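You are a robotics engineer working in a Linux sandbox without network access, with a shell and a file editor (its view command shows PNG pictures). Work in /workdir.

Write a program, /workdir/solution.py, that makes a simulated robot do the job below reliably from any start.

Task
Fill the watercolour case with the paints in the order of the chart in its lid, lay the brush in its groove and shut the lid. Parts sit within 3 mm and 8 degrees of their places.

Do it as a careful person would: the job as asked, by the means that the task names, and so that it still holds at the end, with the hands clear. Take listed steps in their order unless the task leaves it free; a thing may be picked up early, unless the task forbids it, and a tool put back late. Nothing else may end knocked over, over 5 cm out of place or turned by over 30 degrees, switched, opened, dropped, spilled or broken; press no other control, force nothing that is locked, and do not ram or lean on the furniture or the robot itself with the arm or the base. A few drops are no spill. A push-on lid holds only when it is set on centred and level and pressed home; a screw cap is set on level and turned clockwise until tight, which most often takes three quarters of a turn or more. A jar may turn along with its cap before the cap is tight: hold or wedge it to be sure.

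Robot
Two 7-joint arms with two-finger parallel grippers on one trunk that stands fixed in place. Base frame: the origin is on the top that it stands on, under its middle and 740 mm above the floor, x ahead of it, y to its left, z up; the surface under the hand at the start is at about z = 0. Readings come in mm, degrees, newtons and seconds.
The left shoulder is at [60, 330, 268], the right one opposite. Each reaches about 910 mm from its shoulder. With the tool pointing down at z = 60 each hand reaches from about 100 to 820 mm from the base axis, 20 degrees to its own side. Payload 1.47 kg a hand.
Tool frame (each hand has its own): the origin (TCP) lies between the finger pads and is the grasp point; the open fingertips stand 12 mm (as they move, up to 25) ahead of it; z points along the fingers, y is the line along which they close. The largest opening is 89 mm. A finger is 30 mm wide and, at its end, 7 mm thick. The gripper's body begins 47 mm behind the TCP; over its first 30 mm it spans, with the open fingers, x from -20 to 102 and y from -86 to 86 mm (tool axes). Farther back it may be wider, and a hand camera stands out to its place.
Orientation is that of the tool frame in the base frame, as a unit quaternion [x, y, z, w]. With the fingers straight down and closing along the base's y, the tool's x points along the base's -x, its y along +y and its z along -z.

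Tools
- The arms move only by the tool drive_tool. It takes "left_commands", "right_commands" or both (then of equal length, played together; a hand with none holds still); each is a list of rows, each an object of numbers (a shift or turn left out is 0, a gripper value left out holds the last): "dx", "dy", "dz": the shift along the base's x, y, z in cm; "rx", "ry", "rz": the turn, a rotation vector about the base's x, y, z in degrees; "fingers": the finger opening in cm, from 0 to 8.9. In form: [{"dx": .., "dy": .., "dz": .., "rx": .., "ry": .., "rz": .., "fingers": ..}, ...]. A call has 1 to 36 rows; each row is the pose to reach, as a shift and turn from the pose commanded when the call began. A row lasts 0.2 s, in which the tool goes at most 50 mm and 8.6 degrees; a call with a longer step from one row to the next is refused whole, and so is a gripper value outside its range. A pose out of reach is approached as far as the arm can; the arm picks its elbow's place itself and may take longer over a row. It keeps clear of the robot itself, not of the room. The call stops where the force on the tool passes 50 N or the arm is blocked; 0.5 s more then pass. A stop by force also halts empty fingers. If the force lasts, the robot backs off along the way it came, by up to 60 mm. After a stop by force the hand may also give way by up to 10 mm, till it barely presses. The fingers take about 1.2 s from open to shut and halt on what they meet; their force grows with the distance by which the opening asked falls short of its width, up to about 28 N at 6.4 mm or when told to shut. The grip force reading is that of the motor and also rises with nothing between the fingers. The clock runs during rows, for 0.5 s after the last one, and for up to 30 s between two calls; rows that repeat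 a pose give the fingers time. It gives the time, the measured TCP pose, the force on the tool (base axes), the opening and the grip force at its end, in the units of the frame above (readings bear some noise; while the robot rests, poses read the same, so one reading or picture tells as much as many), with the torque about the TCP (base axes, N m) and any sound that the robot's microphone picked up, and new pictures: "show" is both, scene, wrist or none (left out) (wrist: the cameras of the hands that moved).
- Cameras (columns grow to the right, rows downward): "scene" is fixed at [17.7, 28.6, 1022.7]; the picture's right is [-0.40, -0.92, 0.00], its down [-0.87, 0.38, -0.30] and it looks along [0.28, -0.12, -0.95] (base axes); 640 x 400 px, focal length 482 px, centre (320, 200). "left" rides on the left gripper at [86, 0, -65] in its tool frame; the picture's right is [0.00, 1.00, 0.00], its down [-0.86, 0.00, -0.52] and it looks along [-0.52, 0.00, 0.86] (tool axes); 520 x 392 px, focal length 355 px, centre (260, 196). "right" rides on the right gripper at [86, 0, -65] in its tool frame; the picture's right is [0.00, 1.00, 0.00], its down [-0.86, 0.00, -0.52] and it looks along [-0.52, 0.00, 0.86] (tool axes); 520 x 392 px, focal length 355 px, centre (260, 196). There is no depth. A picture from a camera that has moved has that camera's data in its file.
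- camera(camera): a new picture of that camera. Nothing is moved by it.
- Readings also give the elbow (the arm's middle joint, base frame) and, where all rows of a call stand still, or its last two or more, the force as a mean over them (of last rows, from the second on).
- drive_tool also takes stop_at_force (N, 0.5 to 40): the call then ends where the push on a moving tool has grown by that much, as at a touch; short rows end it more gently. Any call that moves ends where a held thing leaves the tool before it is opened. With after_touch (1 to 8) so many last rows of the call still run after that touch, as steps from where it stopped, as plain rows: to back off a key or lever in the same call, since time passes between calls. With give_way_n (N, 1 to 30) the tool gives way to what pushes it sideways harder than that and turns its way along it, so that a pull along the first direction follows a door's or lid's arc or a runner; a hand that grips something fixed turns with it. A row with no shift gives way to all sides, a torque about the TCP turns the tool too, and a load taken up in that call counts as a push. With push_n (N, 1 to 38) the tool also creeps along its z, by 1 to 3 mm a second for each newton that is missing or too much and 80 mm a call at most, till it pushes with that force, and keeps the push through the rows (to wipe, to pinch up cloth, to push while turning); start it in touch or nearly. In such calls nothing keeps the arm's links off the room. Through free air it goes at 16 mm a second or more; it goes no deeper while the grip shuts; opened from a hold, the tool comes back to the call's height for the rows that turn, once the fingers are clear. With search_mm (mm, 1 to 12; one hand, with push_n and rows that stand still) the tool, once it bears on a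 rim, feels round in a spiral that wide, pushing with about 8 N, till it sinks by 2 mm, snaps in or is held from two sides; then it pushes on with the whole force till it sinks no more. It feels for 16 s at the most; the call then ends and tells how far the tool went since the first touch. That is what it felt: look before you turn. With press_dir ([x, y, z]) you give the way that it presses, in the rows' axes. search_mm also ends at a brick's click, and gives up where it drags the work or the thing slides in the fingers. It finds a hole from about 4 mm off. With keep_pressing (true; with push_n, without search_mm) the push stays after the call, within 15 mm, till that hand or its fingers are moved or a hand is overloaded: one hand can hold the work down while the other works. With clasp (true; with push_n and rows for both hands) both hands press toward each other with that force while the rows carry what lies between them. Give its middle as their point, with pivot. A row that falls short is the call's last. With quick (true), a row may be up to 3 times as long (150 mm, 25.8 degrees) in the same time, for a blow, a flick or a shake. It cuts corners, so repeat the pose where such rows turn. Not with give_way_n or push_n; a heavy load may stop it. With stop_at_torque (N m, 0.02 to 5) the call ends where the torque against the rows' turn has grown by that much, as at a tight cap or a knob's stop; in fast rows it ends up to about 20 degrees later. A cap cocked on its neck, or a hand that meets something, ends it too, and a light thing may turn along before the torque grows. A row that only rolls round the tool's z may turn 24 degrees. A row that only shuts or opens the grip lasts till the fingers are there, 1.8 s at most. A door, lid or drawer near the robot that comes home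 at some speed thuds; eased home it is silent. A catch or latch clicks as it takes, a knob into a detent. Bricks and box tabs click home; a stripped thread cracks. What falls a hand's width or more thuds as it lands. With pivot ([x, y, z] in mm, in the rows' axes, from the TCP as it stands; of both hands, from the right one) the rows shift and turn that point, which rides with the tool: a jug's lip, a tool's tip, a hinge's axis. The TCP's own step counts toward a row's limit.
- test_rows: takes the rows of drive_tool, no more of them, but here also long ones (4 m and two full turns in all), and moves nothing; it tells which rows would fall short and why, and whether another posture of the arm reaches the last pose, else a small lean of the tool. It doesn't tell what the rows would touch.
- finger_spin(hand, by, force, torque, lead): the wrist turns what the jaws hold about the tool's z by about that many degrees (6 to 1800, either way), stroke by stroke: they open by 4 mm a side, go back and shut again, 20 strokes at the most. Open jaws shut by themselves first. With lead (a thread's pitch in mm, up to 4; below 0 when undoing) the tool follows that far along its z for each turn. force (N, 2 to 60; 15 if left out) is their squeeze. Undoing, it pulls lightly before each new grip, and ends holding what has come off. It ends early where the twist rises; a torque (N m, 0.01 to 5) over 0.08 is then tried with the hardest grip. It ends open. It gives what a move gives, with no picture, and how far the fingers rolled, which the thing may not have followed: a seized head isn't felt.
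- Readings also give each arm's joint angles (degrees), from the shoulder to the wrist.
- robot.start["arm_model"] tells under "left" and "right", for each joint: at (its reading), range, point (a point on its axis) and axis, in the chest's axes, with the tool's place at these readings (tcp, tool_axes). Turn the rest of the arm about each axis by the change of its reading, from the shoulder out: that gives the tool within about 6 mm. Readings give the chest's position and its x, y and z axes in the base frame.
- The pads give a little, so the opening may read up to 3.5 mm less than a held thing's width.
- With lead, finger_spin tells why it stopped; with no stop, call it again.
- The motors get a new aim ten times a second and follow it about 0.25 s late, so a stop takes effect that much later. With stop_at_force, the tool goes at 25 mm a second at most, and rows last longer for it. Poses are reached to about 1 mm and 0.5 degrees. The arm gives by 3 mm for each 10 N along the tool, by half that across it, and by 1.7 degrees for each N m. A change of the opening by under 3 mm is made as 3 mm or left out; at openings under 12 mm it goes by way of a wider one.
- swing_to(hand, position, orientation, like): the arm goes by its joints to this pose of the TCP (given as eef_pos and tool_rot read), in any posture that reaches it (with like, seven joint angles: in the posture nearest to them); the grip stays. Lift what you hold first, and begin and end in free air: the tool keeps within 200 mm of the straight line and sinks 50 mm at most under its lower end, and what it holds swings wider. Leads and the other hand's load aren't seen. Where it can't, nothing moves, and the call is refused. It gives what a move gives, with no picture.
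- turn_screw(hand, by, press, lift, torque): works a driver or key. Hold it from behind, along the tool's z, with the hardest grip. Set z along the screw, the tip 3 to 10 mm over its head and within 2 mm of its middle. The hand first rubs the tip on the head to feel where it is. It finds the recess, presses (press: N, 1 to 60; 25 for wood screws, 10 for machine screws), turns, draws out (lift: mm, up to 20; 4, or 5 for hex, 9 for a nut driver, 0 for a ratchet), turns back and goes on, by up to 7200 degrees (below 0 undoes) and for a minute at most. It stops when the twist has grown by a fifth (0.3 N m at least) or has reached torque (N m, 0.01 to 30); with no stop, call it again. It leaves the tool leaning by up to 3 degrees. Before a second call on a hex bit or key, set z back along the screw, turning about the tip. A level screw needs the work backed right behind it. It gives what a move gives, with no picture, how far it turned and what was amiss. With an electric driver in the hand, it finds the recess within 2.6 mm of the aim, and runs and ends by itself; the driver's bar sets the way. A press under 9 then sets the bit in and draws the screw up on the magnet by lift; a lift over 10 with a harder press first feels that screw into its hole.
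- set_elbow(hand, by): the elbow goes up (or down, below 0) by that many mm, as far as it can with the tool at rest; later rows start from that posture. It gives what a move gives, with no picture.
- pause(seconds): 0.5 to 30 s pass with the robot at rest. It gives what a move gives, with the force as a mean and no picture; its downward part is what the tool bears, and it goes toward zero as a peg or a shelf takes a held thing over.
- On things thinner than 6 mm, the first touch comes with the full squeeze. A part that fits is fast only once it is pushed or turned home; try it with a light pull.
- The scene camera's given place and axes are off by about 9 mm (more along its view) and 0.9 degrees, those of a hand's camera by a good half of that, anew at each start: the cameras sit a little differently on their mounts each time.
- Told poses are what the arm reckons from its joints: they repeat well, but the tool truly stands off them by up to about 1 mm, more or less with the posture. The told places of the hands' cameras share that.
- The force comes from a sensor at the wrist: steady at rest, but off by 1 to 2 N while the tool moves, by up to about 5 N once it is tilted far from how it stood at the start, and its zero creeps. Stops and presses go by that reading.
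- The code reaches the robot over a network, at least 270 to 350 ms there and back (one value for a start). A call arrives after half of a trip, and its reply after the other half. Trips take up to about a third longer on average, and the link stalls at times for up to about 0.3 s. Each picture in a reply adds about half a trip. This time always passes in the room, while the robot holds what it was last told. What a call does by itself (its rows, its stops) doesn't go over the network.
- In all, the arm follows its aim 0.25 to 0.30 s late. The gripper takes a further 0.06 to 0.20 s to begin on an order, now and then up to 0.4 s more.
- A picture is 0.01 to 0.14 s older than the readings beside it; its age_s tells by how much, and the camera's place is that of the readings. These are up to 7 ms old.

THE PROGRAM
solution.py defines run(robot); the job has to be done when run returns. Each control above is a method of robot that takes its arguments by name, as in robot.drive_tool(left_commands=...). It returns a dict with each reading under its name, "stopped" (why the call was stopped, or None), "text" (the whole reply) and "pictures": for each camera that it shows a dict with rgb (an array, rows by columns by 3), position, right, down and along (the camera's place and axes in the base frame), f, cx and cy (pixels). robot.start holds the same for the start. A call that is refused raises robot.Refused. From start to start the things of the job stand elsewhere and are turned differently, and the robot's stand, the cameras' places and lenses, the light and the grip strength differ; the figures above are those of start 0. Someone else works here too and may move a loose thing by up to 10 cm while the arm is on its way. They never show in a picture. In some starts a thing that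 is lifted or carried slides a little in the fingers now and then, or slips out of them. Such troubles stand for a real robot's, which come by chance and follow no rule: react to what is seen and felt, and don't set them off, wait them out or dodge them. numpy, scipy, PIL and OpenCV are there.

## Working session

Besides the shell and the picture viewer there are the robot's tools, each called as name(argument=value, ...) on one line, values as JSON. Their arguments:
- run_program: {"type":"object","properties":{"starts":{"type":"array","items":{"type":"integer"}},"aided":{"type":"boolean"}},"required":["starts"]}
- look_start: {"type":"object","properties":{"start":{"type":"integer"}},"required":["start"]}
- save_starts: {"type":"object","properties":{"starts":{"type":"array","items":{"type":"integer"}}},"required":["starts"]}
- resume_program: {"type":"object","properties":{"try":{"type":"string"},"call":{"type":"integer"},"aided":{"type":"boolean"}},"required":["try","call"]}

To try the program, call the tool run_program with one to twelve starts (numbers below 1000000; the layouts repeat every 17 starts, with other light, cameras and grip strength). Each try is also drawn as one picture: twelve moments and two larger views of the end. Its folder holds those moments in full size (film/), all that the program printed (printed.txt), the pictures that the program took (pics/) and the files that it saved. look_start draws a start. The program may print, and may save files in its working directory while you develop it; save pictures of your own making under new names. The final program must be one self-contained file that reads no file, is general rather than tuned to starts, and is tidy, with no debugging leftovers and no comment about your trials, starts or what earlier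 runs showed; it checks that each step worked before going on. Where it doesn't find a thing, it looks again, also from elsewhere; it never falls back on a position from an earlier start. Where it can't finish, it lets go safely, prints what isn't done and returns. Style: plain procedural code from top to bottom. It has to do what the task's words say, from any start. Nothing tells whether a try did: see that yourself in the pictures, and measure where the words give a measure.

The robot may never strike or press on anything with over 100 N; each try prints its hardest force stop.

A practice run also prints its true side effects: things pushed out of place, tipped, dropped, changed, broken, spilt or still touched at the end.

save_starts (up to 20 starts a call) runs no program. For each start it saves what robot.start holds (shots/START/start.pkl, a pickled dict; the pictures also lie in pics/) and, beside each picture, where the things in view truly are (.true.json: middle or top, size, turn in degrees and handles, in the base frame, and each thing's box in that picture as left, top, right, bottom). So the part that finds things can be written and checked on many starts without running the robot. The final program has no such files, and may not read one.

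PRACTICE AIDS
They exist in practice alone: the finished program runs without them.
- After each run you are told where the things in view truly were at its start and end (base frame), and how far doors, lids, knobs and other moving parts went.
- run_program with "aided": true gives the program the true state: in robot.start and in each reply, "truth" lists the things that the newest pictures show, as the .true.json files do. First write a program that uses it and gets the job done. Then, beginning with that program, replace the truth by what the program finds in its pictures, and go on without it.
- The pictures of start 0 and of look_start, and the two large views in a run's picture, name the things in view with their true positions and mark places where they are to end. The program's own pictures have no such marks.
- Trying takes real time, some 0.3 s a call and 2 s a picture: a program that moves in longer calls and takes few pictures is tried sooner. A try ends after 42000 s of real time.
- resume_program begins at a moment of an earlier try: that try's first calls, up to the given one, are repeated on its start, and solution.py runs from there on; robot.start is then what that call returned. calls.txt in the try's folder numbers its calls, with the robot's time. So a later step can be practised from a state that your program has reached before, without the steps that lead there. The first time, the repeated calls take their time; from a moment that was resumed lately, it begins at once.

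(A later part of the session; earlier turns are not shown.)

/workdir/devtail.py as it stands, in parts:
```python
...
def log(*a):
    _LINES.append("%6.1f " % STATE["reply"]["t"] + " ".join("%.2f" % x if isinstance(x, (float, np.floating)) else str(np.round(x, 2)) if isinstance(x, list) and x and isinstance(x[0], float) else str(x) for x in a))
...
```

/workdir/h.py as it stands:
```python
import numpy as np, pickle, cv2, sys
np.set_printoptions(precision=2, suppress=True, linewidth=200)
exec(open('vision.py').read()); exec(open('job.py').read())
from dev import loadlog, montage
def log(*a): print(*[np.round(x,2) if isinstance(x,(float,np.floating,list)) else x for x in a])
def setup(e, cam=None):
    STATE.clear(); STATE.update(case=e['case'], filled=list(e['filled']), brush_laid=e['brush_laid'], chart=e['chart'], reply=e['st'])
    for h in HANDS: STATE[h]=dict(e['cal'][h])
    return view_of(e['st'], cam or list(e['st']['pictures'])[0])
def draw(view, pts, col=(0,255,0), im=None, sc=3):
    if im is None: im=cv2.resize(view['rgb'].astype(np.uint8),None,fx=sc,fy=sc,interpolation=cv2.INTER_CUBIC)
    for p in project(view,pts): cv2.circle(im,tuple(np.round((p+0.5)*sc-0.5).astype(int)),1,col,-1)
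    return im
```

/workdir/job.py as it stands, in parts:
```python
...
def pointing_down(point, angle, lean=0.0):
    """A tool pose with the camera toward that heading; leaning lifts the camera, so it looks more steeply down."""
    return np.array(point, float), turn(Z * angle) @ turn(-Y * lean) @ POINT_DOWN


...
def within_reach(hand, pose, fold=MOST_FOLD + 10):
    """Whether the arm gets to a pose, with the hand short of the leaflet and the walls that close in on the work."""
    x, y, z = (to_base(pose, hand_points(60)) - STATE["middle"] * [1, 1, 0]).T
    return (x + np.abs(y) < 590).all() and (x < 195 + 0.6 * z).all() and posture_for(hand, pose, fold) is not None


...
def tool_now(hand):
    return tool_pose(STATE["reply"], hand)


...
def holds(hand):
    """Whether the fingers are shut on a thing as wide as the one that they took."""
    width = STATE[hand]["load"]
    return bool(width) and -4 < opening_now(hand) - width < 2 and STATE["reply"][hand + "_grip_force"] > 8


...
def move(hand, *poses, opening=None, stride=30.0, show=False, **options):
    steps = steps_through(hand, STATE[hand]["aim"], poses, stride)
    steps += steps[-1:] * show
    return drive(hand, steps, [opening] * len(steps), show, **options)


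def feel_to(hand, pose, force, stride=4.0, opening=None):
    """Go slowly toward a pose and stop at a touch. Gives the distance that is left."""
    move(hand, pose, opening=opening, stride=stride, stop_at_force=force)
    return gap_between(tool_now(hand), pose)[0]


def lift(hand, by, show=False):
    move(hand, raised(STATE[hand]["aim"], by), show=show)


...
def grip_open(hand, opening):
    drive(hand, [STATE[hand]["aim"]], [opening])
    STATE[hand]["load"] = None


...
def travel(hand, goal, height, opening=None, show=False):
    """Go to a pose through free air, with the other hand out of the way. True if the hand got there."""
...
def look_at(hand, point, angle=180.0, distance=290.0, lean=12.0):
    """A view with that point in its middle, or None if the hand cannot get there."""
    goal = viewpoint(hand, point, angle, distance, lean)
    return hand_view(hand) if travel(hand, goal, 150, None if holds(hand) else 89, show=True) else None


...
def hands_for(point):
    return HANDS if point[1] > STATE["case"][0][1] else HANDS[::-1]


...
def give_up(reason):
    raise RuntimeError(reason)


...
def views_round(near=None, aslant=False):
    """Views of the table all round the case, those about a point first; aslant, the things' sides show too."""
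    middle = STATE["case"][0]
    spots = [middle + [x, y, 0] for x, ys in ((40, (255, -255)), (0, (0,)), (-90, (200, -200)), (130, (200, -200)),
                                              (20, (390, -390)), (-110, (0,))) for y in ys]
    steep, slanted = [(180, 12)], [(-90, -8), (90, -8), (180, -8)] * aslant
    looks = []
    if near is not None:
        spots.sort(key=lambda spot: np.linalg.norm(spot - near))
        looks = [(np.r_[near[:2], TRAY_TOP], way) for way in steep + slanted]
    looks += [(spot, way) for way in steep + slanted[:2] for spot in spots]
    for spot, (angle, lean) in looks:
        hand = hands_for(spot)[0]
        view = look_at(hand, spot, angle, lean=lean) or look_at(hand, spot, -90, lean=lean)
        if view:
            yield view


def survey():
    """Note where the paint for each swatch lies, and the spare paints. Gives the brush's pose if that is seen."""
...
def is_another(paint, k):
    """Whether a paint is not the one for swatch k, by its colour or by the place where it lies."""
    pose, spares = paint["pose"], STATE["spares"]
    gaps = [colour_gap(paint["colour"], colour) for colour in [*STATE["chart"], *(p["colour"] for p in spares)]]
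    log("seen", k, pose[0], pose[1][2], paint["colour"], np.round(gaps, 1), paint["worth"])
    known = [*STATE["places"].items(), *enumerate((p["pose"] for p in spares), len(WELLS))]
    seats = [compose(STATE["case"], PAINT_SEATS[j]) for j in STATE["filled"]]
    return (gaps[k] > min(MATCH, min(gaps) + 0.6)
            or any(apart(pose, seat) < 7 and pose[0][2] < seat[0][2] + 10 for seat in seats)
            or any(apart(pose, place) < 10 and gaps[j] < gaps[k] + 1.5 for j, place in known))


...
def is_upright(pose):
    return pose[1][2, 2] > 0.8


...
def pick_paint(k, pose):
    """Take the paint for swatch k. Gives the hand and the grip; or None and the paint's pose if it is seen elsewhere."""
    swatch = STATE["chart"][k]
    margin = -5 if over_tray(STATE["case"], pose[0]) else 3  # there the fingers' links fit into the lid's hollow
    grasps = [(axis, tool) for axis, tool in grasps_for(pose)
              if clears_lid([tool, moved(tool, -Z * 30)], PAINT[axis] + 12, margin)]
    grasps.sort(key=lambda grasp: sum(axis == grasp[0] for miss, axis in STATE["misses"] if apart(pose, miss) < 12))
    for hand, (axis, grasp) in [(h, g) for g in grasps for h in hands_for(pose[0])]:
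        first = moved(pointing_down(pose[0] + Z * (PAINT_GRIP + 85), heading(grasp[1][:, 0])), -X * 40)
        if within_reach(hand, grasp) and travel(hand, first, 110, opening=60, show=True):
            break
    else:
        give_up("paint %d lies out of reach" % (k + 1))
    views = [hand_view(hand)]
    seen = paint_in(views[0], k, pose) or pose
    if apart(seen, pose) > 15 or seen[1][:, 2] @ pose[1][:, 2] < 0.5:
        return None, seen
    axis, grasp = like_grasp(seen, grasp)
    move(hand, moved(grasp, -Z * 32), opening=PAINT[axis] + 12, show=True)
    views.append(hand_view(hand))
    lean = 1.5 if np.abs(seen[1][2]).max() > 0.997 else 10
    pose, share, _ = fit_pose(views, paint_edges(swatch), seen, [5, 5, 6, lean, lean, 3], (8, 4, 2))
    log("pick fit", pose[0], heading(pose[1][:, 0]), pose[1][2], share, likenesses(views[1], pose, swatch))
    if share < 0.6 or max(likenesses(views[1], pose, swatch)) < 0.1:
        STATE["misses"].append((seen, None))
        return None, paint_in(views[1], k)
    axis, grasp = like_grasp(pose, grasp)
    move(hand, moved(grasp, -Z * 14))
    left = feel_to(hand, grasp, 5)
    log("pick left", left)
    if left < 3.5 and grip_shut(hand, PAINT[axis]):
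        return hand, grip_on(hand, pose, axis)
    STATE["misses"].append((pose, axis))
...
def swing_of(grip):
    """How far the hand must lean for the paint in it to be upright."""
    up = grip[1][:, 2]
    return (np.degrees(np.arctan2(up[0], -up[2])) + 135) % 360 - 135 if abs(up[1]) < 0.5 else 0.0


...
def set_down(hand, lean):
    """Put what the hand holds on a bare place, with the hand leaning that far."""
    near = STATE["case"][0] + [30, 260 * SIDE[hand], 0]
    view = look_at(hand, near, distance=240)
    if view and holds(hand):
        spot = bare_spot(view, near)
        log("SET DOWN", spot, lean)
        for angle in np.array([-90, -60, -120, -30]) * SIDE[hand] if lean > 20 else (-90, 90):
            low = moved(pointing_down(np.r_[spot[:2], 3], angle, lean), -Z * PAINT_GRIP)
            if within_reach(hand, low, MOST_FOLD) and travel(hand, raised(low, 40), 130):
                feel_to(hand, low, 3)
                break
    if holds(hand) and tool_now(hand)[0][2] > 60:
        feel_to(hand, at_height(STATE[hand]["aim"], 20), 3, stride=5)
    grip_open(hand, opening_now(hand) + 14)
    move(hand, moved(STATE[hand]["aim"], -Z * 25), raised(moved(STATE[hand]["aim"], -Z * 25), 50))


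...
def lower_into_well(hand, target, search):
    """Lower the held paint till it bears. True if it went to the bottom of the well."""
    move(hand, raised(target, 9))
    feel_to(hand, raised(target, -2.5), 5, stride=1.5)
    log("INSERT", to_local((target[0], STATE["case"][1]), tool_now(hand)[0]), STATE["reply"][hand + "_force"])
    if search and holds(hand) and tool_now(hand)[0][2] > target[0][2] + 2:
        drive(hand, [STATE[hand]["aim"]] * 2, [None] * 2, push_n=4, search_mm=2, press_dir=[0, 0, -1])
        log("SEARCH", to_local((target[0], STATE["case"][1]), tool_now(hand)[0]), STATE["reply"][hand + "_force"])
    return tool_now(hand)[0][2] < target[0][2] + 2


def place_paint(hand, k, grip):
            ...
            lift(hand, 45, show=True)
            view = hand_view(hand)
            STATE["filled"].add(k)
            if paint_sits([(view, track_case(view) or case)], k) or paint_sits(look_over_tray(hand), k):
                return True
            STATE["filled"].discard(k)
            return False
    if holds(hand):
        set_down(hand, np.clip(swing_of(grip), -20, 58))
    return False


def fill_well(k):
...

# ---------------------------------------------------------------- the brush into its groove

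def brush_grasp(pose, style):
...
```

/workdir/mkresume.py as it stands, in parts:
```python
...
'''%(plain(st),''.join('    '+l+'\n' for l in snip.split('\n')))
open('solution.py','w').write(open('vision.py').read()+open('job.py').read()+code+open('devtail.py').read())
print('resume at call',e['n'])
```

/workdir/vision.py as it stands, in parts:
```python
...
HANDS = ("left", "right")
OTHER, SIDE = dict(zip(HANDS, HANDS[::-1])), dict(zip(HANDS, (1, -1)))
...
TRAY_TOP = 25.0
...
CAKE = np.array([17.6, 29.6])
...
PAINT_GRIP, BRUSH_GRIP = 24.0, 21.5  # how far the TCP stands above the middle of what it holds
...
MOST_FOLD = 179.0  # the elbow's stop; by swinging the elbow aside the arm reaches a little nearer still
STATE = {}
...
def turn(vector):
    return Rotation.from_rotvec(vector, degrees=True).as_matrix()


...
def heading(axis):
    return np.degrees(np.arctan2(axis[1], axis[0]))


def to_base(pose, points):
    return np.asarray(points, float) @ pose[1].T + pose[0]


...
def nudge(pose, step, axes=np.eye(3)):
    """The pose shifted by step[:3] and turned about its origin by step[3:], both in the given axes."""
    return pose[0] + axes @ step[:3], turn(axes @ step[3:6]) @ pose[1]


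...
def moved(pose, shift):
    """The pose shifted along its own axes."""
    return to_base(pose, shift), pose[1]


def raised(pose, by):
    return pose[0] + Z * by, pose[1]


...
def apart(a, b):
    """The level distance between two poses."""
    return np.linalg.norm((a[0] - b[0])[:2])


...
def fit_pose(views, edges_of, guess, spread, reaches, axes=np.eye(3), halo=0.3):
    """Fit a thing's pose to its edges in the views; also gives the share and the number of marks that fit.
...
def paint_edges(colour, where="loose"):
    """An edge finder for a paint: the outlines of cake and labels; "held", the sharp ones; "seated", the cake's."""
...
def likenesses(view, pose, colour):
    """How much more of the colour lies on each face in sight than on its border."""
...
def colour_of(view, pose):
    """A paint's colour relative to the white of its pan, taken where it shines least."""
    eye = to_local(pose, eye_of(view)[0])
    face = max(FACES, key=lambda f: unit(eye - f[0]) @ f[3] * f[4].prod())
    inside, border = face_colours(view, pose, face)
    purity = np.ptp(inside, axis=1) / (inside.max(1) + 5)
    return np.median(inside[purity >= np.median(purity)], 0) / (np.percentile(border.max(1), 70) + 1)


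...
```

View /workdir/o.png

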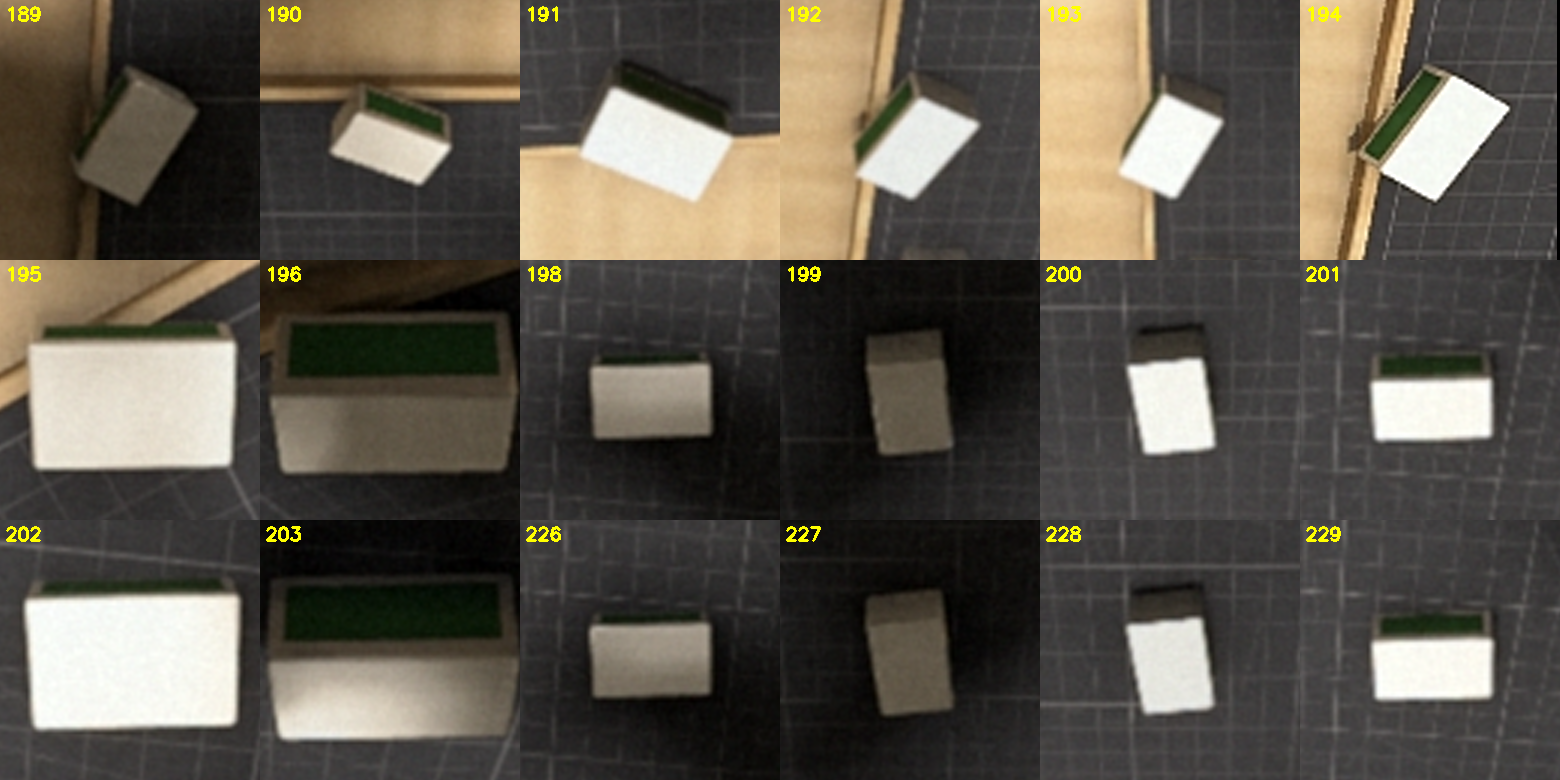

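```bash
cd /workdir && cp job.py job_v4.py && cp vision.py vision_v4.py && python3 - <<'E'
v=open('vision.py').read(); j=open('job.py').read()
def rep(s,a,b):
    assert s.count(a)==1,(s.count(a),a)
    return s.replace(a,b)
v=rep(v,'''    return np.median(inside[purity >= np.median(purity)], 0) / (np.percentile(border.max(1), 70) + 1)
''','''    white = np.percentile(border.max(1), 70 if face[4] is CAKE else 45)
    return np.median(inside[purity >= np.median(purity)], 0) / (white + 1)
''')
v=rep(v,'''# ---------------------------------------------------------------- the brush
''','''def pin_down(views, swatch, guess):
    """A paint's exact pose from two views, taken as level if that fits and else as leaning; None if nothing fits."""
    best = 0.55, None
    for x, y, lean in ((0, 0, 1.5), (0, 0, 12), (25, 0, 15), (-25, 0, 15), (0, 25, 15), (0, -25, 15)):
        start = nudge(guess, np.array([0, 0, 0, x, y, 0]))
        pose, share, _ = fit_pose(views, paint_edges(swatch), start, [5, 5, 6, lean, lean, 4], (8, 4, 2))
        log("pick fit", pose[0], pose[1][:, 2], share, likenesses(views[1], pose, swatch))
        if share > best[0] + 0.05 and max(likenesses(views[1], pose, swatch)) > 0.1:
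            best = share, pose
        if best[0] > 0.8:
            break
    return best[1]


# ---------------------------------------------------------------- the brush
''')
j=rep(j,'''    lean = 1.5 if np.abs(seen[1][2]).max() > 0.997 else 10
    pose, share, _ = fit_pose(views, paint_edges(swatch), seen, [5, 5, 6, lean, lean, 3], (8, 4, 2))
    log("pick fit", pose[0], heading(pose[1][:, 0]), pose[1][2], share, likenesses(views[1], pose, swatch))
    if share < 0.6 or max(likenesses(views[1], pose, swatch)) < 0.1:
''','''    pose = pin_down(views, STATE["chart"][k], seen)
    if not pose:
''')
j=rep(j,'''    swatch = STATE["chart"][k]
    margin = -5''','''    margin = -5''')
j=rep(j,'''        give_up("paint %d lies out of reach" % (k + 1))
''','''        STATE["misses"].append((pose, None))
        return None, None
''')
j=rep(j,'''            or any(apart(pose, place) < 10 and gaps[j] < gaps[k] + 1.5 for j, place in known))''',
'''            or any(apart(pose, place) < (10 if is_upright(pose) else 28) and gaps[j] < gaps[k] + 1.5
                   for j, place in known if j != k))''')
j=rep(j,'''        for angle in np.array([-90, -60, -120, -30]) * SIDE[hand] if lean > 20 else (-90, 90):
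            low = moved(pointing_down(np.r_[spot[:2], 3], angle, lean), -Z * PAINT_GRIP)
            if within_reach(hand, low, MOST_FOLD) and travel(hand, raised(low, 40), 130):
                feel_to(hand, low, 3)
''','''        for angle in np.array([-90, -120, -60, 90]) * SIDE[hand]:
            half, full = (moved(pointing_down(np.r_[spot[:2], 3], angle, a), -Z * PAINT_GRIP) for a in (lean / 2, lean))
            if within_reach(hand, half, MOST_FOLD - 4) and travel(hand, raised(half, 50), 130):
                move(hand, raised(full, 35))
                feel_to(hand, full, 3)
''')
j=rep(j,"np.clip(swing_of(grip), -20, 58)","np.clip(swing_of(grip), -20, 50)")
j=rep(j,"if search and holds(hand) and tool_now(hand)[0][2] > target[0][2] + 2:","if search and holds(hand) and 2 < tool_now(hand)[0][2] - target[0][2] < 8:")
j=rep(j,'''        looks = [(np.r_[near[:2], TRAY_TOP], way) for way in steep + slanted]
    looks += [(spot, way) for way in steep + slanted[:2] for spot in spots]
    for spot, (angle, lean) in looks:
        hand = hands_for(spot)[0]
        view = look_at(hand, spot, angle, lean=lean) or look_at(hand, spot, -90, lean=lean)
''','''        looks = [(np.r_[near[:2], TRAY_TOP], way) for way in steep + slanted]
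    looks += [(spot, way) for way in steep + slanted[:2] for spot in spots]
    for spot, (angle, *way) in looks:
        hand = hands_for(spot)[0]
        view = look_at(hand, spot, angle, *way) or look_at(hand, spot, -90, *way)
''')
j=rep(j,"steep, slanted = [(180, 12)], [(-90, -8), (90, -8), (180, -8)] * aslant","steep, slanted = [(180, 290, 12)], [(angle, 250, -8) for angle in (180, -90, 90)] * aslant")
open('vision.py','w').write(v); open('job.py','w').write(j)
E
python3 t31.py | cut -c1-20,100-600 | grep -o "^[0-9]*\|\[(np.float64.*" | tr '\n' ' '
cat > snip.txt <<'E'
brush = survey()
real = place_paint
case = STATE["case"]
def spoil(hand, k, grip):
    globals()["place_paint"] = real
    side = SIDE[hand]
    plan = {0: ((300, 22, 45), 25, 0), 1: ((300, 22 if side > 0 else -250, 24), 50, 0), 2: (to_base(case, (8, 0, 32)), 0, 0), 3: ((330, 22 if side > 0 else -250, 50), 0, 50),
            4: (to_base(case, (-40, 11, 36)), 10, 0), 5: ((300, 22, 45), 25, 0), 6: (to_base(case, (60, -15, 50)), -20, 20)}[k]
    tool = pointing_down(plan[0], -90 * side if plan[1] > 20 else -90, plan[1])
    tool = moved((tool[0], tool[1] @ turn(X * plan[2])), -Z * PAINT_GRIP)
    log("SPOIL", k, hand, travel(hand, raised(pointing_down(tool[0], heading(tool[1][:, 0])), 40), 130), move(hand, tool))
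    grip_open(hand, 60)
    lift(hand, 60, show=True)
    return False
for k in range(7):
    globals()["place_paint"] = spoil
    try:
        fill_well(k)
    except RuntimeError as e:
        log("FAILED", k, e)
        for hand in HANDS:
            if holds(hand): set_down(hand, 0)
        break
E
python3 mkresume.py 021_start12 13 snip.txt
```

```text
189 190 191 192 193 194 [(np.float64(-1.0), np.float32(9.8), array([0.32, 0.49, 0.23], dtype=float32), 1.6)] 195 196 198 199 200 201 [(np.float64(-1.0), np.float32(8.2), array([0.36, 0.57, 0.3 ], dtype=float32), 1.4)] 202 203 [(np.float64(-1.0), np.float32(23.2), array([0.24, 0.59, 0.19], dtype=float32), 1.4)] 226 227 228 229 [(np.float64(-1.0), np.float32(7.9), array([0.3 , 0.5 , 0.27], dtype=float32), 1.2)] resume at call 63
```

```bash
cd /workdir && python3 - <<'E'
j=open('job.py').read()
j=j.replace("for j, place in known if j != k))","for j, place in known))")
open('job.py','w').write(j)
E
python3 t31.py | grep "^196"; python3 mkresume.py 021_start12 13 snip.txt
```

```text
196 [-0.58, 0.81, -0.85] patches [(np.int32(1077), array([12., 26.,  9.], dtype=float32))] [(np.float64(-1.0), np.float32(24.1), array([0.18, 0.43, 0.13], dtype=float32), 1.4)]
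resume at call 63
```

resume_program(try="021_start12", call=63, aided=true)

```text
start 12: the program ran to its end; ended at 1200 s after 551 calls; force stops 0; side effects: none; picture: runs/026_start12/film.png
truly, at the start (base frame, mm): watercolour case middle [298.0, -115.0, 17.0], turned -88.0 degrees; yellow paint block middle [289.0, 182.0, 17.0], turned -84.0 degrees; orange paint block middle [326.0, -314.0, 17.0], turned -102.0 degrees; red paint block middle [383.0, 147.0, 17.0], turned -76.0 degrees; purple paint block middle [391.0, -405.0, 17.0], turned -93.0 degrees; blue paint block middle [379.0, 206.0, 17.0], turned -85.0 degrees; green paint block middle [283.0, 107.0, 17.0], turned -102.0 degrees; brown paint block middle [396.0, -285.0, 17.0], turned -76.0 degrees; travel brush middle [255.0, -344.0, 23.0], turned -91.0 degrees; leaflet middle [607.0, -99.0, 133.0], turned -90.0 degrees; watercolour case lid middle [379.0, -112.0, 68.0], turned to 112.0 degrees (shut 0.0, open 112.0); pink paint block middle [378.0, 87.0, 17.0], turned -93.0 degrees; black craft board middle [333.0, -114.0, 5.0], turned -88.0 degrees; teal paint block middle [400.0, -343.0, 17.0], turned -83.0 degrees; black craft board middle [341.0, -344.0, 11.0], turned -90.0 degrees; black craft board middle [338.0, 147.0, 5.0], turned -90.0 degrees
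truly, at the end (base frame, mm): watercolour case middle [298.0, -115.0, 17.0], turned -88.0 degrees; yellow paint block middle [306.0, -36.0, 27.0], turned 93.0 degrees; orange paint block middle [307.0, -62.0, 27.0], turned -88.0 degrees; red paint block middle [308.0, -88.0, 27.0], turned -88.0 degrees; purple paint block middle [341.0, -537.0, 8.0], turned -64.0 degrees; blue paint block middle [379.0, 206.0, 17.0], turned -85.0 degrees; green paint block middle [283.0, 107.0, 17.0], turned -102.0 degrees; brown paint block middle [396.0, -286.0, 17.0], turned -76.0 degrees; travel brush middle [256.0, -345.0, 23.0], turned -91.0 degrees; black craft board middle [341.0, -345.0, 11.0], turned -90.0 degrees; black craft board middle [338.0, 147.0, 5.0], turned -90.0 degrees; teal paint block middle [400.0, -344.0, 17.0], turned -83.0 degrees; pink paint block middle [378.0, 87.0, 17.0], turned -93.0 degrees; watercolour case lid middle [379.0, -112.0, 68.0], turned to 112.0 degrees (shut 0.0, open 112.0); black craft board middle [333.0, -114.0, 5.0], turned -88.0 degrees; leaflet middle [607.0, -99.0, 133.0], turned -90.0 degrees
truly, parts that move: watercolour case lid turns from 0 (shut) to 112 (open) degrees: 112 at the start, 112 to 112 on the way, 112 at the end
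```

```bash
cd /workdir && grep -v hardest runs/026_start12/log.txt | grep -E "SPOIL|FAILED|pick fit|pick left|SET DOWN|INSERT|HUNT|sits|\[\('|STOPPED" | cut -c1-220 | head -150
```

```text
 136.5    pic 0 call 1 ['left'] [('case', [298.0, -115.0, 17.0], -88.0, 0), ('yellow', [289.0, 182.0, 17.0], -84.0, 0), ('orange', [326.0, -314.0, 17.0], -102.0, 0), ('red', [383.0, 147.0, 17.0], -76.0, 0), ('purple', [3
 201.1 pick fit [288.68 182.24  15.97] [-0.01  0.02  1.  ] 0.99 [np.float32(0.4923917), np.float32(0.6740457)]
 204.0 pick left 0.30
 210.8 SPOIL 0 left True True
 212.4    pic 6 call 37 ['left'] [('yellow', [303.0, 32.0, 8.0], -50.0, 0)]
 213.9 HUNT paint 1 [300.33  14.05  85.99]
 239.4 pick fit [302.96  32.89   6.74] [-0.   -0.01  1.  ] 1.00 [np.float32(0.6662934), np.float32(0.57238966)]
 242.3 pick left 1.49
 254.2    pic 10 call 57 ['right'] [('yellow', [306.0, -37.0, 47.0], 93.0, 1)]
 260.2 INSERT [-0.25 -0.04  0.32] [-0.3 -0.1  0.5]
 261.7    pic 11 call 61 ['right'] [('yellow', [306.0, -36.0, 27.0], 93.0, 0)]
 263.1 sits 0 [1.]
 269.0 pick fit [ 326.09 -313.98   14.61] [0.   0.01 1.  ] 0.93 [np.float32(0.7382614), np.float32(0.7375276)]
 272.0 pick left 0.35
 292.6 SPOIL 1 right True True
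 294.3    pic 14 call 78 ['right'] [('orange', [303.0, -248.0, 12.0], 90.0, 42)]
 295.9 HUNT paint 2 [ 299.45 -233.96   70.74]
 315.7 pick fit [ 302.29 -247.56   25.18] [-0.02  1.   -0.01] 0.51 [np.float32(-0.2322329), np.float32(-0.03518132)]
 315.7 pick fit [ 302.08 -246.27   22.61] [-0.02  0.99  0.15] 0.59 [np.float32(-0.08425025), np.float32(-0.052911535)]
 315.7 pick fit [ 301.63 -245.08   29.6 ] [-0.02  0.98  0.19] 0.40 [np.float32(-0.22196336), np.float32(-0.025131166)]
 315.7 pick fit [ 303.38 -252.1    22.14] [-0.03  0.84 -0.54] 0.42 [np.float32(-0.38179517), np.float32(-0.07934445)]
 315.7 pick fit [ 301.75 -248.52   24.08] [ 0.08  0.99 -0.1 ] 0.48 [np.float32(-0.22627974), np.float32(-0.022241712)]
 315.7 pick fit [ 305.58 -248.75   23.16] [-0.07  0.99 -0.09] 0.49 [np.float32(-0.25442442), np.float32(-0.06688925)]
 333.3 pick fit [ 303.41 -253.59   12.09] [-0.   -0.02  1.  ] 0.51 [np.float32(0.29490262), np.float32(0.04898955)]
 333.3 pick fit [ 303.32 -248.78   12.63] [ 0.02 -0.66  0.75] 0.98 [np.float32(0.7273853)]
 336.3 pick left 0.50
 338.6    pic 22 call 99 ['right'] [('orange', [316.0, -382.0, 146.0], 30.0, 30), ('brush', [255.0, -345.0, 23.0], -91.0, 15)]
 342.9 SET DOWN [ 326. -480.    9.] 41.76
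 367.9    ! call 114 drive_tool ['the right wrist leant on something, up to 25 N', 'stops so far: 1', 'stopped in row 3 (right hand): the arm was blocked; the commanded pose is now the measured one', 'STOPPED stopped in 
 369.3 HUNT paint 2 [ 323.92 -480.14   26.72]
 388.4    pic 23 call 125 ['right'] [('orange', [326.0, -479.0, 8.0], -90.0, 0)]
 397.4 pick fit [ 325.49 -480.28    8.14] [ 0. -0.  1.] 1.00 [np.float32(0.6394479), np.float32(0.68243515)]
 400.3 pick left 0.53
 404.9    pic 26 call 133 ['right'] [('orange', [307.0, -62.0, 46.0], -87.0, 0)]
 411.4 INSERT [ 0.17 -0.06  0.67] [-0.1 -0.2  0.1]
 412.7    pic 27 call 137 ['right'] [('orange', [307.0, -62.0, 27.0], -87.0, 0)]
 414.1 sits 1 [0.63]
 426.1 pick fit [383.48 146.26  17.07] [-0.01  0.02  1.  ] 0.99 [np.float32(0.65153944), np.float32(0.80473477)]
 429.0 pick left 0.18
 436.2 SPOIL 2 left True True
 437.8    pic 30 call 150 ['left'] [('red', [299.0, -122.0, 33.0], -93.0, 0)]
 439.3 HUNT paint 3 [ 297.75 -123.     96.1 ]
 481.8 pick fit [ 298.01 -122.44   32.31] [ 0.01 -0.    1.  ] 0.99 [np.float32(0.6961995), np.float32(0.8445921)]
 484.7 pick left 0.63
 486.9    pic 34 call 175 ['right'] [('red', [307.0, -89.0, 47.0], -88.0, 0)]
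 491.8 INSERT [0.18 0.25 5.03] [-0.1 -0.2 -0.1]
 491.8    pic 35 call 178 ['right'] [('red', [308.0, -88.0, 46.0], -88.0, 0)]
 497.1 INSERT [-0.15  0.33  0.65] [ 0.  -0.2 -0.9]
 499.1    pic 36 call 182 ['right'] [('orange', [307.0, -62.0, 27.0], -88.0, 0), ('red', [308.0, -88.0, 27.0], -88.0, 0)]
 500.6 sits 2 [0.75]
 511.1 pick fit [ 391.01 -405.74   17.19] [0.01 0.01 1.  ] 1.00 [np.float32(0.34626558), np.float32(0.33952945)]
 514.0 pick left 0.55
 521.9 SPOIL 3 right True False
 523.3    pic 39 call 194 ['right'] [('purple', [312.0, -244.0, 18.0], 92.0, 98), ('brown', [396.0, -286.0, 17.0], -76.0, 0)]
 524.8 HUNT paint 4 [ 328.48 -249.4   106.51]
 550.8 pick fit [ 311.92 -245.39   18.17] [-0.81  0.58  0.02] 0.42 [np.float32(-0.018640086), np.float32(0.021697305)]
 550.8 pick fit [ 311.08 -243.71   18.74] [-0.85  0.5   0.16] 0.58 [np.float32(-0.0143765025), np.float32(0.31081945)]
 550.8 pick fit [ 311.19 -243.58   18.77] [-0.86  0.49  0.16] 0.55 [np.float32(-0.011044081), np.float32(0.31335586)]
 550.8 pick fit [ 314.66 -248.53   11.3 ] [-0.79  0.59 -0.2 ] 0.38 [np.float32(0.0038640536), np.float32(-0.11251323)]
 550.8 pick fit [ 310.49 -244.87   18.4 ] [-0.79  0.59  0.16] 0.33 [np.float32(-0.036631048), np.float32(-0.05403565)]
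 550.8 pick fit [ 315.22 -245.63   10.27] [-0.84  0.55 -0.05] 0.48 [np.float32(0.0053469725), np.float32(-0.03791353)]
 550.8 HUNT paint 4 [ 311.9  -246.68   17.58]
 558.9 pick fit [ 311.75 -245.53   17.76] [-0.82  0.58  0.02] 0.44 [np.float32(-0.0049056597), np.float32(-0.0033934563)]
 558.9 pick fit [ 311.22 -243.31   18.23] [-0.86  0.49  0.17] 0.64 [np.float32(-0.009194005), np.float32(0.32167092)]
 558.9 pick fit [ 311.21 -243.3    18.23] [-0.86  0.49  0.17] 0.64 [np.float32(-0.009309787), np.float32(0.3212433)]
 558.9 pick fit [ 312.15 -245.9    13.91] [-0.76  0.65  0.06] 0.37 [np.float32(-0.005219456), np.float32(-0.09780486)]
 558.9 pick fit [ 309.53 -245.05   19.78] [-0.78  0.61  0.17] 0.31 [np.float32(-0.08264105), np.float32(-0.069443844)]
 558.9 pick fit [ 314.8  -246.22   10.58] [-0.83  0.55 -0.08] 0.36 [np.float32(0.020394836), np.float32(-0.06940054)]
 561.8 pick left 11.96
 564.1 HUNT paint 4 [ 311.87 -246.6    18.2 ]
 590.0 pick fit [ 310.68 -244.33   19.11] [-0.85  0.5   0.18] 1.00 [np.float32(0.42533046)]
 592.9 pick left 0.62
 594.6    pic 49 call 232 ['right'] [('purple', [317.0, -381.0, 147.0], 89.0, 90), ('brush', [256.0, -345.0, 23.0], -91.0, 15), ('teal', [400.0, -344.0, 17.0], -83.0, 0)]
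 597.8 SET DOWN [ 328. -482.    9.] 0.00
 626.0 HUNT paint 4 [ 327.79 -481.51   67.4 ]
 644.0    pic 50 call 260 ['right'] [('purple', [328.0, -482.0, 10.0], -180.0, 90)]
 661.5 pick fit [ 328.64 -482.29    9.83] [1.   0.01 0.01] 0.74 [np.float32(-0.037268676), np.float32(0.4293227)]
 661.5 pick fit [ 328.69 -482.29    9.81] [1.   0.01 0.02] 0.74 [np.float32(-0.03865809), np.float32(0.42604434)]
 661.5 pick fit [ 329.21 -481.62   10.17] [ 1.   -0.01  0.06] 0.54 [np.float32(-0.047538318), np.float32(0.36449015)]
 661.5 pick fit [ 329.25 -482.88    9.91] [1.   0.03 0.07] 0.54 [np.float32(-0.02616077), np.float32(0.34751362)]
 661.5 pick fit [ 332.66 -481.83   12.28] [1.   0.   0.03] 0.55 [np.float32(-0.05102475), np.float32(0.43502253)]
 661.5 pick fit [ 332.   -482.22   18.67] [0.99 0.01 0.12] 0.47 [np.float32(-0.027681418), np.float32(-0.016795725)]
 664.5 pick left 0.55
 676.9    pic 53 call 278 ['right'] [('purple', [316.0, -382.0, 147.0], -149.0, 122)]
 679.0 SET DOWN [ 328. -482.    9.] 50.00
 705.2 HUNT paint 4 [ 311.34 -450.84   31.77]
 720.8    pic 54 call 301 ['right'] [('purple', [340.0, -535.0, 10.0], -101.0, 90)]
 743.6 pick fit [ 340.65 -535.36   10.03] [ 0.2   0.98 -0.01] 0.57 [np.float32(-0.010886662), np.float32(0.4026368)]
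 743.6 pick fit [ 340.62 -535.46   10.04] [ 0.2   0.98 -0.02] 0.58 [np.float32(-0.013964213), np.float32(0.41159135)]
 743.6 pick fit [ 341.45 -531.26   18.54] [0.2  0.96 0.19] 0.35 [np.float32(0.052262127), np.float32(-0.023079291)]
 743.6 pick fit [ 341.57 -526.02   15.82] [0.16 0.99 0.04] 0.47 [np.float32(0.039523907), np.float32(0.42279735)]
 743.6 pick fit [ 338.96 -533.78   11.36] [0.26 0.96 0.07] 0.40 [np.float32(-0.040886916), np.float32(0.25779662)]
 743.6 pick fit [ 341.95 -533.96   11.  ] [0.14 0.98 0.12] 0.40 [np.float32(-0.049107928), np.float32(0.2645438)]
 759.3 pick fit [ 339.94 -535.44   10.12] [0.2  0.98 0.  ] 1.00 [np.float32(0.4525398)]
 762.2 pick left 0.53
 768.6    pic 60 call 327 ['right'] [('purple', [316.0, -382.0, 146.0], -149.0, 78)]
 770.7 SET DOWN [ 328. -482.    9.] -20.00
 795.5 HUNT paint 4 [ 327.56 -480.2    65.58]
 810.1    pic 61 call 349 ['right'] [('purple', [327.0, -488.0, 10.0], 90.0, 90)]
 836.5 pick fit [ 327.92 -487.52    9.45] [ 0.  1. -0.] 1.00 [np.float32(0.34922135), np.float32(0.42154932)]
 839.4 pick left 0.83
 859.0    pic 64 call 377 ['right'] [('purple', [316.0, -382.0, 146.0], -150.0, 58)]
 860.6 SET DOWN [ 328. -482.    9.] 50.00
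 886.2 HUNT paint 4 [ 321.63 -461.18   30.2 ]
 902.0    pic 65 call 400 ['right'] [('purple', [341.0, -537.0, 8.0], -64.0, 180)]
 910.3 pick fit [ 334.62 -535.52   15.89] [-0.01 -0.   -1.  ] 0.00 [0.]
 910.3 pick fit [ 334.62 -535.52   15.89] [-0.01 -0.   -1.  ] 0.00 [0.]
 910.3 pick fit [ 334.7  -535.81   16.23] [-0.1   0.53 -0.84] 0.48 [0.]
 910.3 pick fit [ 335.99 -539.4    16.87] [-0.02 -0.37 -0.93] 0.28 [0.]
 910.3 pick fit [ 334.62 -535.52   15.89] [-0.43 -0.   -0.9 ] 0.00 [0.]
 910.3 pick fit [ 334.62 -535.52   15.89] [ 0.42 -0.   -0.91] 0.00 [0.]
 910.3 HUNT paint 4 [ 334.62 -535.52   15.89]
 950.4 pick fit [ 340.81 -533.32   12.18] [ 0.01  0.   -1.  ] 0.00 [0.]
 950.4 pick fit [ 340.81 -533.32   12.18] [ 0.01  0.   -1.  ] 0.00 [0.]
 950.4 pick fit [ 337.93 -534.18   11.97] [ 0.03  0.56 -0.83] 0.57 [np.float32(-0.021015666)]
 950.4 pick fit [ 340.81 -533.32   12.18] [ 0.01 -0.42 -0.91] 0.00 [0.]
 950.4 pick fit [ 340.81 -533.32   12.18] [-0.42  0.   -0.91] 0.00 [0.]
 950.4 pick fit [ 340.81 -533.32   12.18] [ 0.43  0.   -0.9 ] 0.00 [0.]
 950.4 HUNT paint 4 [ 340.81 -533.32   12.18]
1035.1 pick fit [ 341.4  -530.93   15.07] [ 0.01  0.   -1.  ] 0.00 [0.]
1035.1 pick fit [ 341.4  -530.93   15.07] [ 0.01  0.   -1.  ] 0.00 [0.]
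1035.1 pick fit [ 339.78 -532.23    7.25] [-0.15  0.56 -0.82] 0.38 [np.float32(-0.033751175)]
1035.1 pick fit [ 342.59 -528.31   16.13] [-0.02 -0.52 -0.86] 0.20 [0.]
1035.1 pick fit [ 341.4  -530.93   15.07] [-0.42  0.   -0.91] 0.00 [0.]
1035.1 pick fit [ 341.4  -530.93   15.07] [ 0.43  0.   -0.9 ] 0.00 [0.]
1035.1 HUNT paint 4 [ 341.4  -530.93   15.07]
1116.0 pick fit [ 323.62 -509.4    16.08] [ 0.44 -0.9  -0.  ] 0.07 [np.float32(-0.026191354), np.float32(-0.00785321)]
1116.0 pick fit [ 323.51 -509.06   16.2 ] [ 0.45 -0.89 -0.04] 0.07 [np.float32(-0.024581298), np.float32(-0.007931486)]
1116.0 pick fit [ 321.98 -509.63   19.8 ] [ 0.49 -0.8  -0.35] 0.09 [np.float32(-0.0079494715)]
1116.0 pick fit [ 323.02 -508.48   23.14] [ 0.43 -0.87  0.22] 0.08 [np.float32(-0.015008189), np.float32(-0.012257576)]
1116.0 pick fit [ 322.78 -508.43   16.25] [ 0.39 -0.91 -0.15] 0.08 [np.float32(-0.010631084), np.float32(-0.011340342)]
1116.0 pick fit [ 324.36 -508.59   19.57] [ 0.45 -0.89  0.12] 0.09 [np.float32(-0.019835904), np.float32(-0.0025715977)]
1116.0 HUNT paint 4 [ 323.42 -509.     19.29]
1199.4 pick fit [ 319.13 -509.9    16.49] [ 0.35 -0.94  0.06] 0.12 [np.float32(-0.027984172), np.float32(-0.014758199)]
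1199.4 pick fit [ 319.33 -510.23   13.37] [ 0.28 -0.93  0.26] 0.11 [np.float32(-0.029037148), np.float32(-0.009134665)]
1199.4 pick fit [ 320.27 -513.2    19.39] [ 0.32 -0.86 -0.4 ] 0.07 [np.float32(-0.002944395)]
1199.4 pick fit [ 319.1  -512.     18.79] [ 0.25 -0.89  0.37] 0.12 [np.float32(-0.016212985), np.float32(-0.011203073)]
1199.4 pick fit [ 318.27 -509.28   16.  ] [ 0.3  -0.95 -0.13] 0.12 [np.float32(-0.018557504), np.float32(-0.009421065)]
1199.4 pick fit [ 320.34 -511.98   17.68] [ 0.28 -0.91  0.29] 0.10 [np.float32(-0.03187956), np.float32(-0.010927513)]
1199.4 FAILED 3 paint 4 could not be set in
```

```bash
cd /workdir && awk '($1+0>338 && $1+0<372) || ($1+0>676 && $1+0<722) || ($1+0>858 && $1+0<903)' runs/026_start12/log.txt | cut -c1-420; sed -n 105,120p runs/026_start12/calls.txt | cut -c1-250
```

```text
 338.6    pic 22 call 99 ['right'] [('orange', [316.0, -382.0, 146.0], 30.0, 30), ('brush', [255.0, -345.0, 23.0], -91.0, 15)]
 342.9 SET DOWN [ 326. -480.    9.] 41.76
 348.9    ! call 103 swing_to ['left q [  0 -28  21 149  11  58 -70]', 'right q [-16 -47   0 172 -11  41  36]']
 352.1    ! call 105 swing_to ['left q [  0 -28  21 149  11  58 -70]', 'right q [-26 -46   0 174   9  36 -24]']
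 355.6    ! call 107 swing_to ['left q [  0 -28  21 149  11  58 -70]', 'right q [-33 -35  -2 167  23  42 -77]']
 358.9    ! call 109 swing_to ['right q [ -37  -22   -4  155   23   53 -117]']
 362.3    ! call 111 drive_tool ['right q [ -38   14  -12  134   30   69 -161]']
 363.8    ! call 112 drive_tool ['right q [ -41   18   -8  134   31   65 -162]']
 366.4    ! call 113 drive_tool ['right q [ -41   18   -8  134   31   65 -162]']
 367.9    ! call 114 drive_tool ['the right wrist leant on something, up to 25 N', 'stops so far: 1', 'stopped in row 3 (right hand): the arm was blocked; the commanded pose is now the measured one', 'STOPPED stopped in row 3 (right hand): the arm was blocked; the commanded pose is now the measured one', 'right q [ -42   15   -9  132   29   71 -160]']
 369.3 HUNT paint 2 [ 323.92 -480.14   26.72]
 369.3    ! call 115 drive_tool ['stops so far: 1']
 371.8    ! call 116 swing_to ['stops so far: 1', 'right q [ -55  -13   -2  147   37   69 -134]']
 676.9    ! call 278 drive_tool ['stops so far: 1']
 676.9    pic 53 call 278 ['right'] [('purple', [316.0, -382.0, 147.0], -149.0, 122)]
 679.0 SET DOWN [ 328. -482.    9.] 50.00
 679.0    ! call 279 drive_tool ['stops so far: 1']
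 681.2    ! call 280 drive_tool ['stops so far: 1']
 683.1    ! call 281 drive_tool ['stops so far: 1']
 685.0    ! call 282 swing_to ['stops so far: 1', 'left q [ 40 -27 -17 149  -9  57 -53]', 'right q [-16 -48   0 173 -12  40  36]']
 686.5    ! call 283 drive_tool ['stops so far: 1', 'right q [-10 -50 -23 175 -19  35  -6]']
 688.4    ! call 284 swing_to ['stops so far: 1', 'left q [ 40 -27 -17 149  -9  57 -53]', 'right q [-26 -47  -1 175  10  34 -25]']
 690.0    ! call 285 drive_tool ['stops so far: 1', 'right q [-15 -39 -26 168   6  38 -67]']
 691.9    ! call 286 swing_to ['stops so far: 1', 'left q [ 40 -27 -17 149  -9  57 -53]', 'right q [-38 -35   2 167  30  43 -85]']
 693.5    ! call 287 drive_tool ['stops so far: 1']
 695.4    ! call 288 swing_to ['stops so far: 1', 'right q [ -44  -20    0  154   28   55 -123]']
 696.6    ! call 289 drive_tool ['stops so far: 1']
 698.7    ! call 290 drive_tool ['the right wrist leant on something, up to 55 N', 'hardest press of base, trunk or arm so far: 31 N', 'stops so far: 2', 'stopped in row 4 (right hand): the arm was blocked; the commanded pose is now the measured one', 'STOPPED stopped in row 4 (right hand): the arm was blocked; the commanded pose is now the measured one', 'right q [ -45   17   -5  132   30   73 -161]']
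 700.5    ! call 291 drive_tool ['the right wrist leant on something, up to 41 N', 'hardest press of base, trunk or arm so far: 31 N', 'stops so far: 3', 'stopped in row 3 (right hand): the arm was blocked; the commanded pose is now the measured one', 'STOPPED stopped in row 3 (right hand): the arm was blocked; the commanded pose is now the measured one', 'right q [ -45   17   -5  132   30   72 -161]']
 701.7    ! call 292 drive_tool ['hardest press of base, trunk or arm so far: 31 N', 'stops so far: 3']
 703.2    ! call 293 drive_tool ['the right wrist leant on something, up to 62 N', 'hardest press of base, trunk or arm so far: 58 N', 'stops so far: 4', 'stopped in row 3 (right hand): the arm was blocked (hand on something outside); the commanded pose is now the measured one', 'STOPPED stopped in row 3 (right hand): the arm was blocked (hand on something outside); the commanded pose i', 'right q [ -45   15   -6  13
 705.2 HUNT paint 4 [ 311.34 -450.84   31.77]
 705.2    ! call 294 drive_tool ['hardest press of base, trunk or arm so far: 58 N', 'stops so far: 4']
 708.0    ! call 295 swing_to ['hardest press of base, trunk or arm so far: 58 N', 'stops so far: 4', 'right q [ -56  -20   -3  154   40   69 -133]']
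 709.2    ! call 296 drive_tool ['hardest press of base, trunk or arm so far: 58 N', 'stops so far: 4']
 711.3    ! call 297 drive_tool ['hardest press of base, trunk or arm so far: 58 N', 'stops so far: 4', 'right q [-13 -75 -31 181 -43  44  22]']
 714.6    ! call 298 drive_tool ['hardest press of base, trunk or arm so far: 58 N', 'stops so far: 4']
 716.6    ! call 299 drive_tool ['hardest press of base, trunk or arm so far: 58 N', 'stops so far: 4']
 718.7    ! call 300 drive_tool ['hardest press of base, trunk or arm so far: 58 N', 'stops so far: 4']
 720.8    ! call 301 drive_tool ['hardest press of base, trunk or arm so far: 58 N', 'stops so far: 4']
 720.8    pic 54 call 301 ['right'] [('purple', [340.0, -535.0, 10.0], -101.0, 90)]
 859.0    ! call 377 drive_tool ['hardest press of base, trunk or arm so far: 58 N', 'stops so far: 4']
 859.0    pic 64 call 377 ['right'] [('purple', [316.0, -382.0, 146.0], -150.0, 58)]
 860.6 SET DOWN [ 328. -482.    9.] 50.00
 860.6    ! call 378 drive_tool ['hardest press of base, trunk or arm so far: 58 N', 'stops so far: 4']
 862.9    ! call 379 drive_tool ['hardest press of base, trunk or arm so far: 58 N', 'stops so far: 4']
 864.8    ! call 380 drive_tool ['hardest press of base, trunk or arm so far: 58 N', 'stops so far: 4']
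 866.7    ! call 381 swing_to ['hardest press of base, trunk or arm so far: 58 N', 'stops so far: 4', 'right q [-16 -48   0 173 -12  40  36]']
 868.1    ! call 382 drive_tool ['hardest press of base, trunk or arm so far: 58 N', 'stops so far: 4', 'right q [-11 -49 -22 175 -18  35  -6]']
 870.1    ! call 383 swing_to ['hardest press of base, trunk or arm so far: 58 N', 'stops so far: 4', 'right q [-26 -47  -1 175  10  34 -25]']
 871.7    ! call 384 drive_tool ['hardest press of base, trunk or arm so far: 58 N', 'stops so far: 4', 'right q [-15 -38 -25 168   6  38 -68]']
 873.6    ! call 385 swing_to ['hardest press of base, trunk or arm so far: 58 N', 'stops so far: 4', 'right q [-38 -35   1 167  30  42 -85]']
 875.2    ! call 386 drive_tool ['hardest press of base, trunk or arm so far: 58 N', 'stops so far: 4']
 877.0    ! call 387 swing_to ['hardest press of base, trunk or arm so far: 58 N', 'stops so far: 4', 'right q [ -42  -19   -1  154   27   55 -123]']
 878.3    ! call 388 drive_tool ['hardest press of base, trunk or arm so far: 58 N', 'stops so far: 4']
 880.4    ! call 389 drive_tool ['the right wrist leant on something, up to 68 N', 'hardest press of base, trunk or arm so far: 58 N', 'stops so far: 5', 'stopped in row 4 (right hand): the arm was blocked; the commanded pose is now the measured one', 'STOPPED stopped in row 4 (right hand): the arm was blocked; the commanded pose is now the measured one', 'right q [ -46   16   -4  132   29   72 -160]']
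 882.2    ! call 390 drive_tool ['the right wrist leant on something, up to 32 N', 'hardest press of base, trunk or arm so far: 58 N', 'stops so far: 6', 'stopped in row 3 (right hand): the arm was blocked; the commanded pose is now the measured one', 'STOPPED stopped in row 3 (right hand): the arm was blocked; the commanded pose is now the measured one', 'right q [ -46   17   -4  132   29   72 -160]']
 883.4    ! call 391 drive_tool ['the right wrist leant on something, up to 12 N', 'hardest press of base, trunk or arm so far: 58 N', 'stops so far: 6', 'right q [ -46   17   -4  132   29   72 -160]']
 885.0    ! call 392 drive_tool ['the right wrist leant on something, up to 50 N', 'hardest press of base, trunk or arm so far: 58 N', 'stops so far: 7', 'stopped in row 2 (right hand): the arm was blocked (hand on something outside); the commanded pose is now the measured one', 'STOPPED stopped in row 2 (right hand): the arm was blocked (hand on something outside); the commanded pose i', 'right q [ -46   16   -4  13
 886.2 HUNT paint 4 [ 321.63 -461.18   30.2 ]
 886.2    ! call 393 drive_tool ['the right wrist leant on something, up to 6 N', 'hardest press of base, trunk or arm so far: 58 N', 'stops so far: 7']
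 888.9    ! call 394 drive_tool ['hardest press of base, trunk or arm so far: 58 N', 'stops so far: 7']
 891.0    ! call 395 drive_tool ['hardest press of base, trunk or arm so far: 58 N', 'stops so far: 7']
 893.4    ! call 396 drive_tool ['hardest press of base, trunk or arm so far: 58 N', 'stops so far: 7', 'right q [-64 -71  48 168  39  54  16]']
 895.4    ! call 397 swing_to ['hardest press of base, trunk or arm so far: 58 N', 'stops so far: 7', 'left q [ 40 -27 -17 149  -9  57 -53]', 'right q [-19 -52   0 170 -25  48  63]']
 897.8    ! call 398 drive_tool ['hardest press of base, trunk or arm so far: 58 N', 'stops so far: 7']
 899.9    ! call 399 drive_tool ['hardest press of base, trunk or arm so far: 58 N', 'stops so far: 7']
 902.0    ! call 400 drive_tool ['hardest press of base, trunk or arm so far: 58 N', 'stops so far: 7']
 902.0    pic 65 call 400 ['right'] [('purple', [341.0, -537.0, 8.0], -64.0, 180)]
105 225.3 s drive_tool
106 228.4 s drive_tool
107 231.1 s drive_tool
108 233.5 s drive_tool
109 235.1 s swing_to
110 237.4 s drive_tool
111 239.4 s drive_tool
112 240.6 s drive_tool
113 242.3 s drive_tool
114 244.3 s drive_tool
115 246.6 s drive_tool
116 248.5 s drive_tool
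117 250.4 s drive_tool
118 252.2 s drive_tool
119 254.2 s drive_tool
120 256.4 s drive_tool
```

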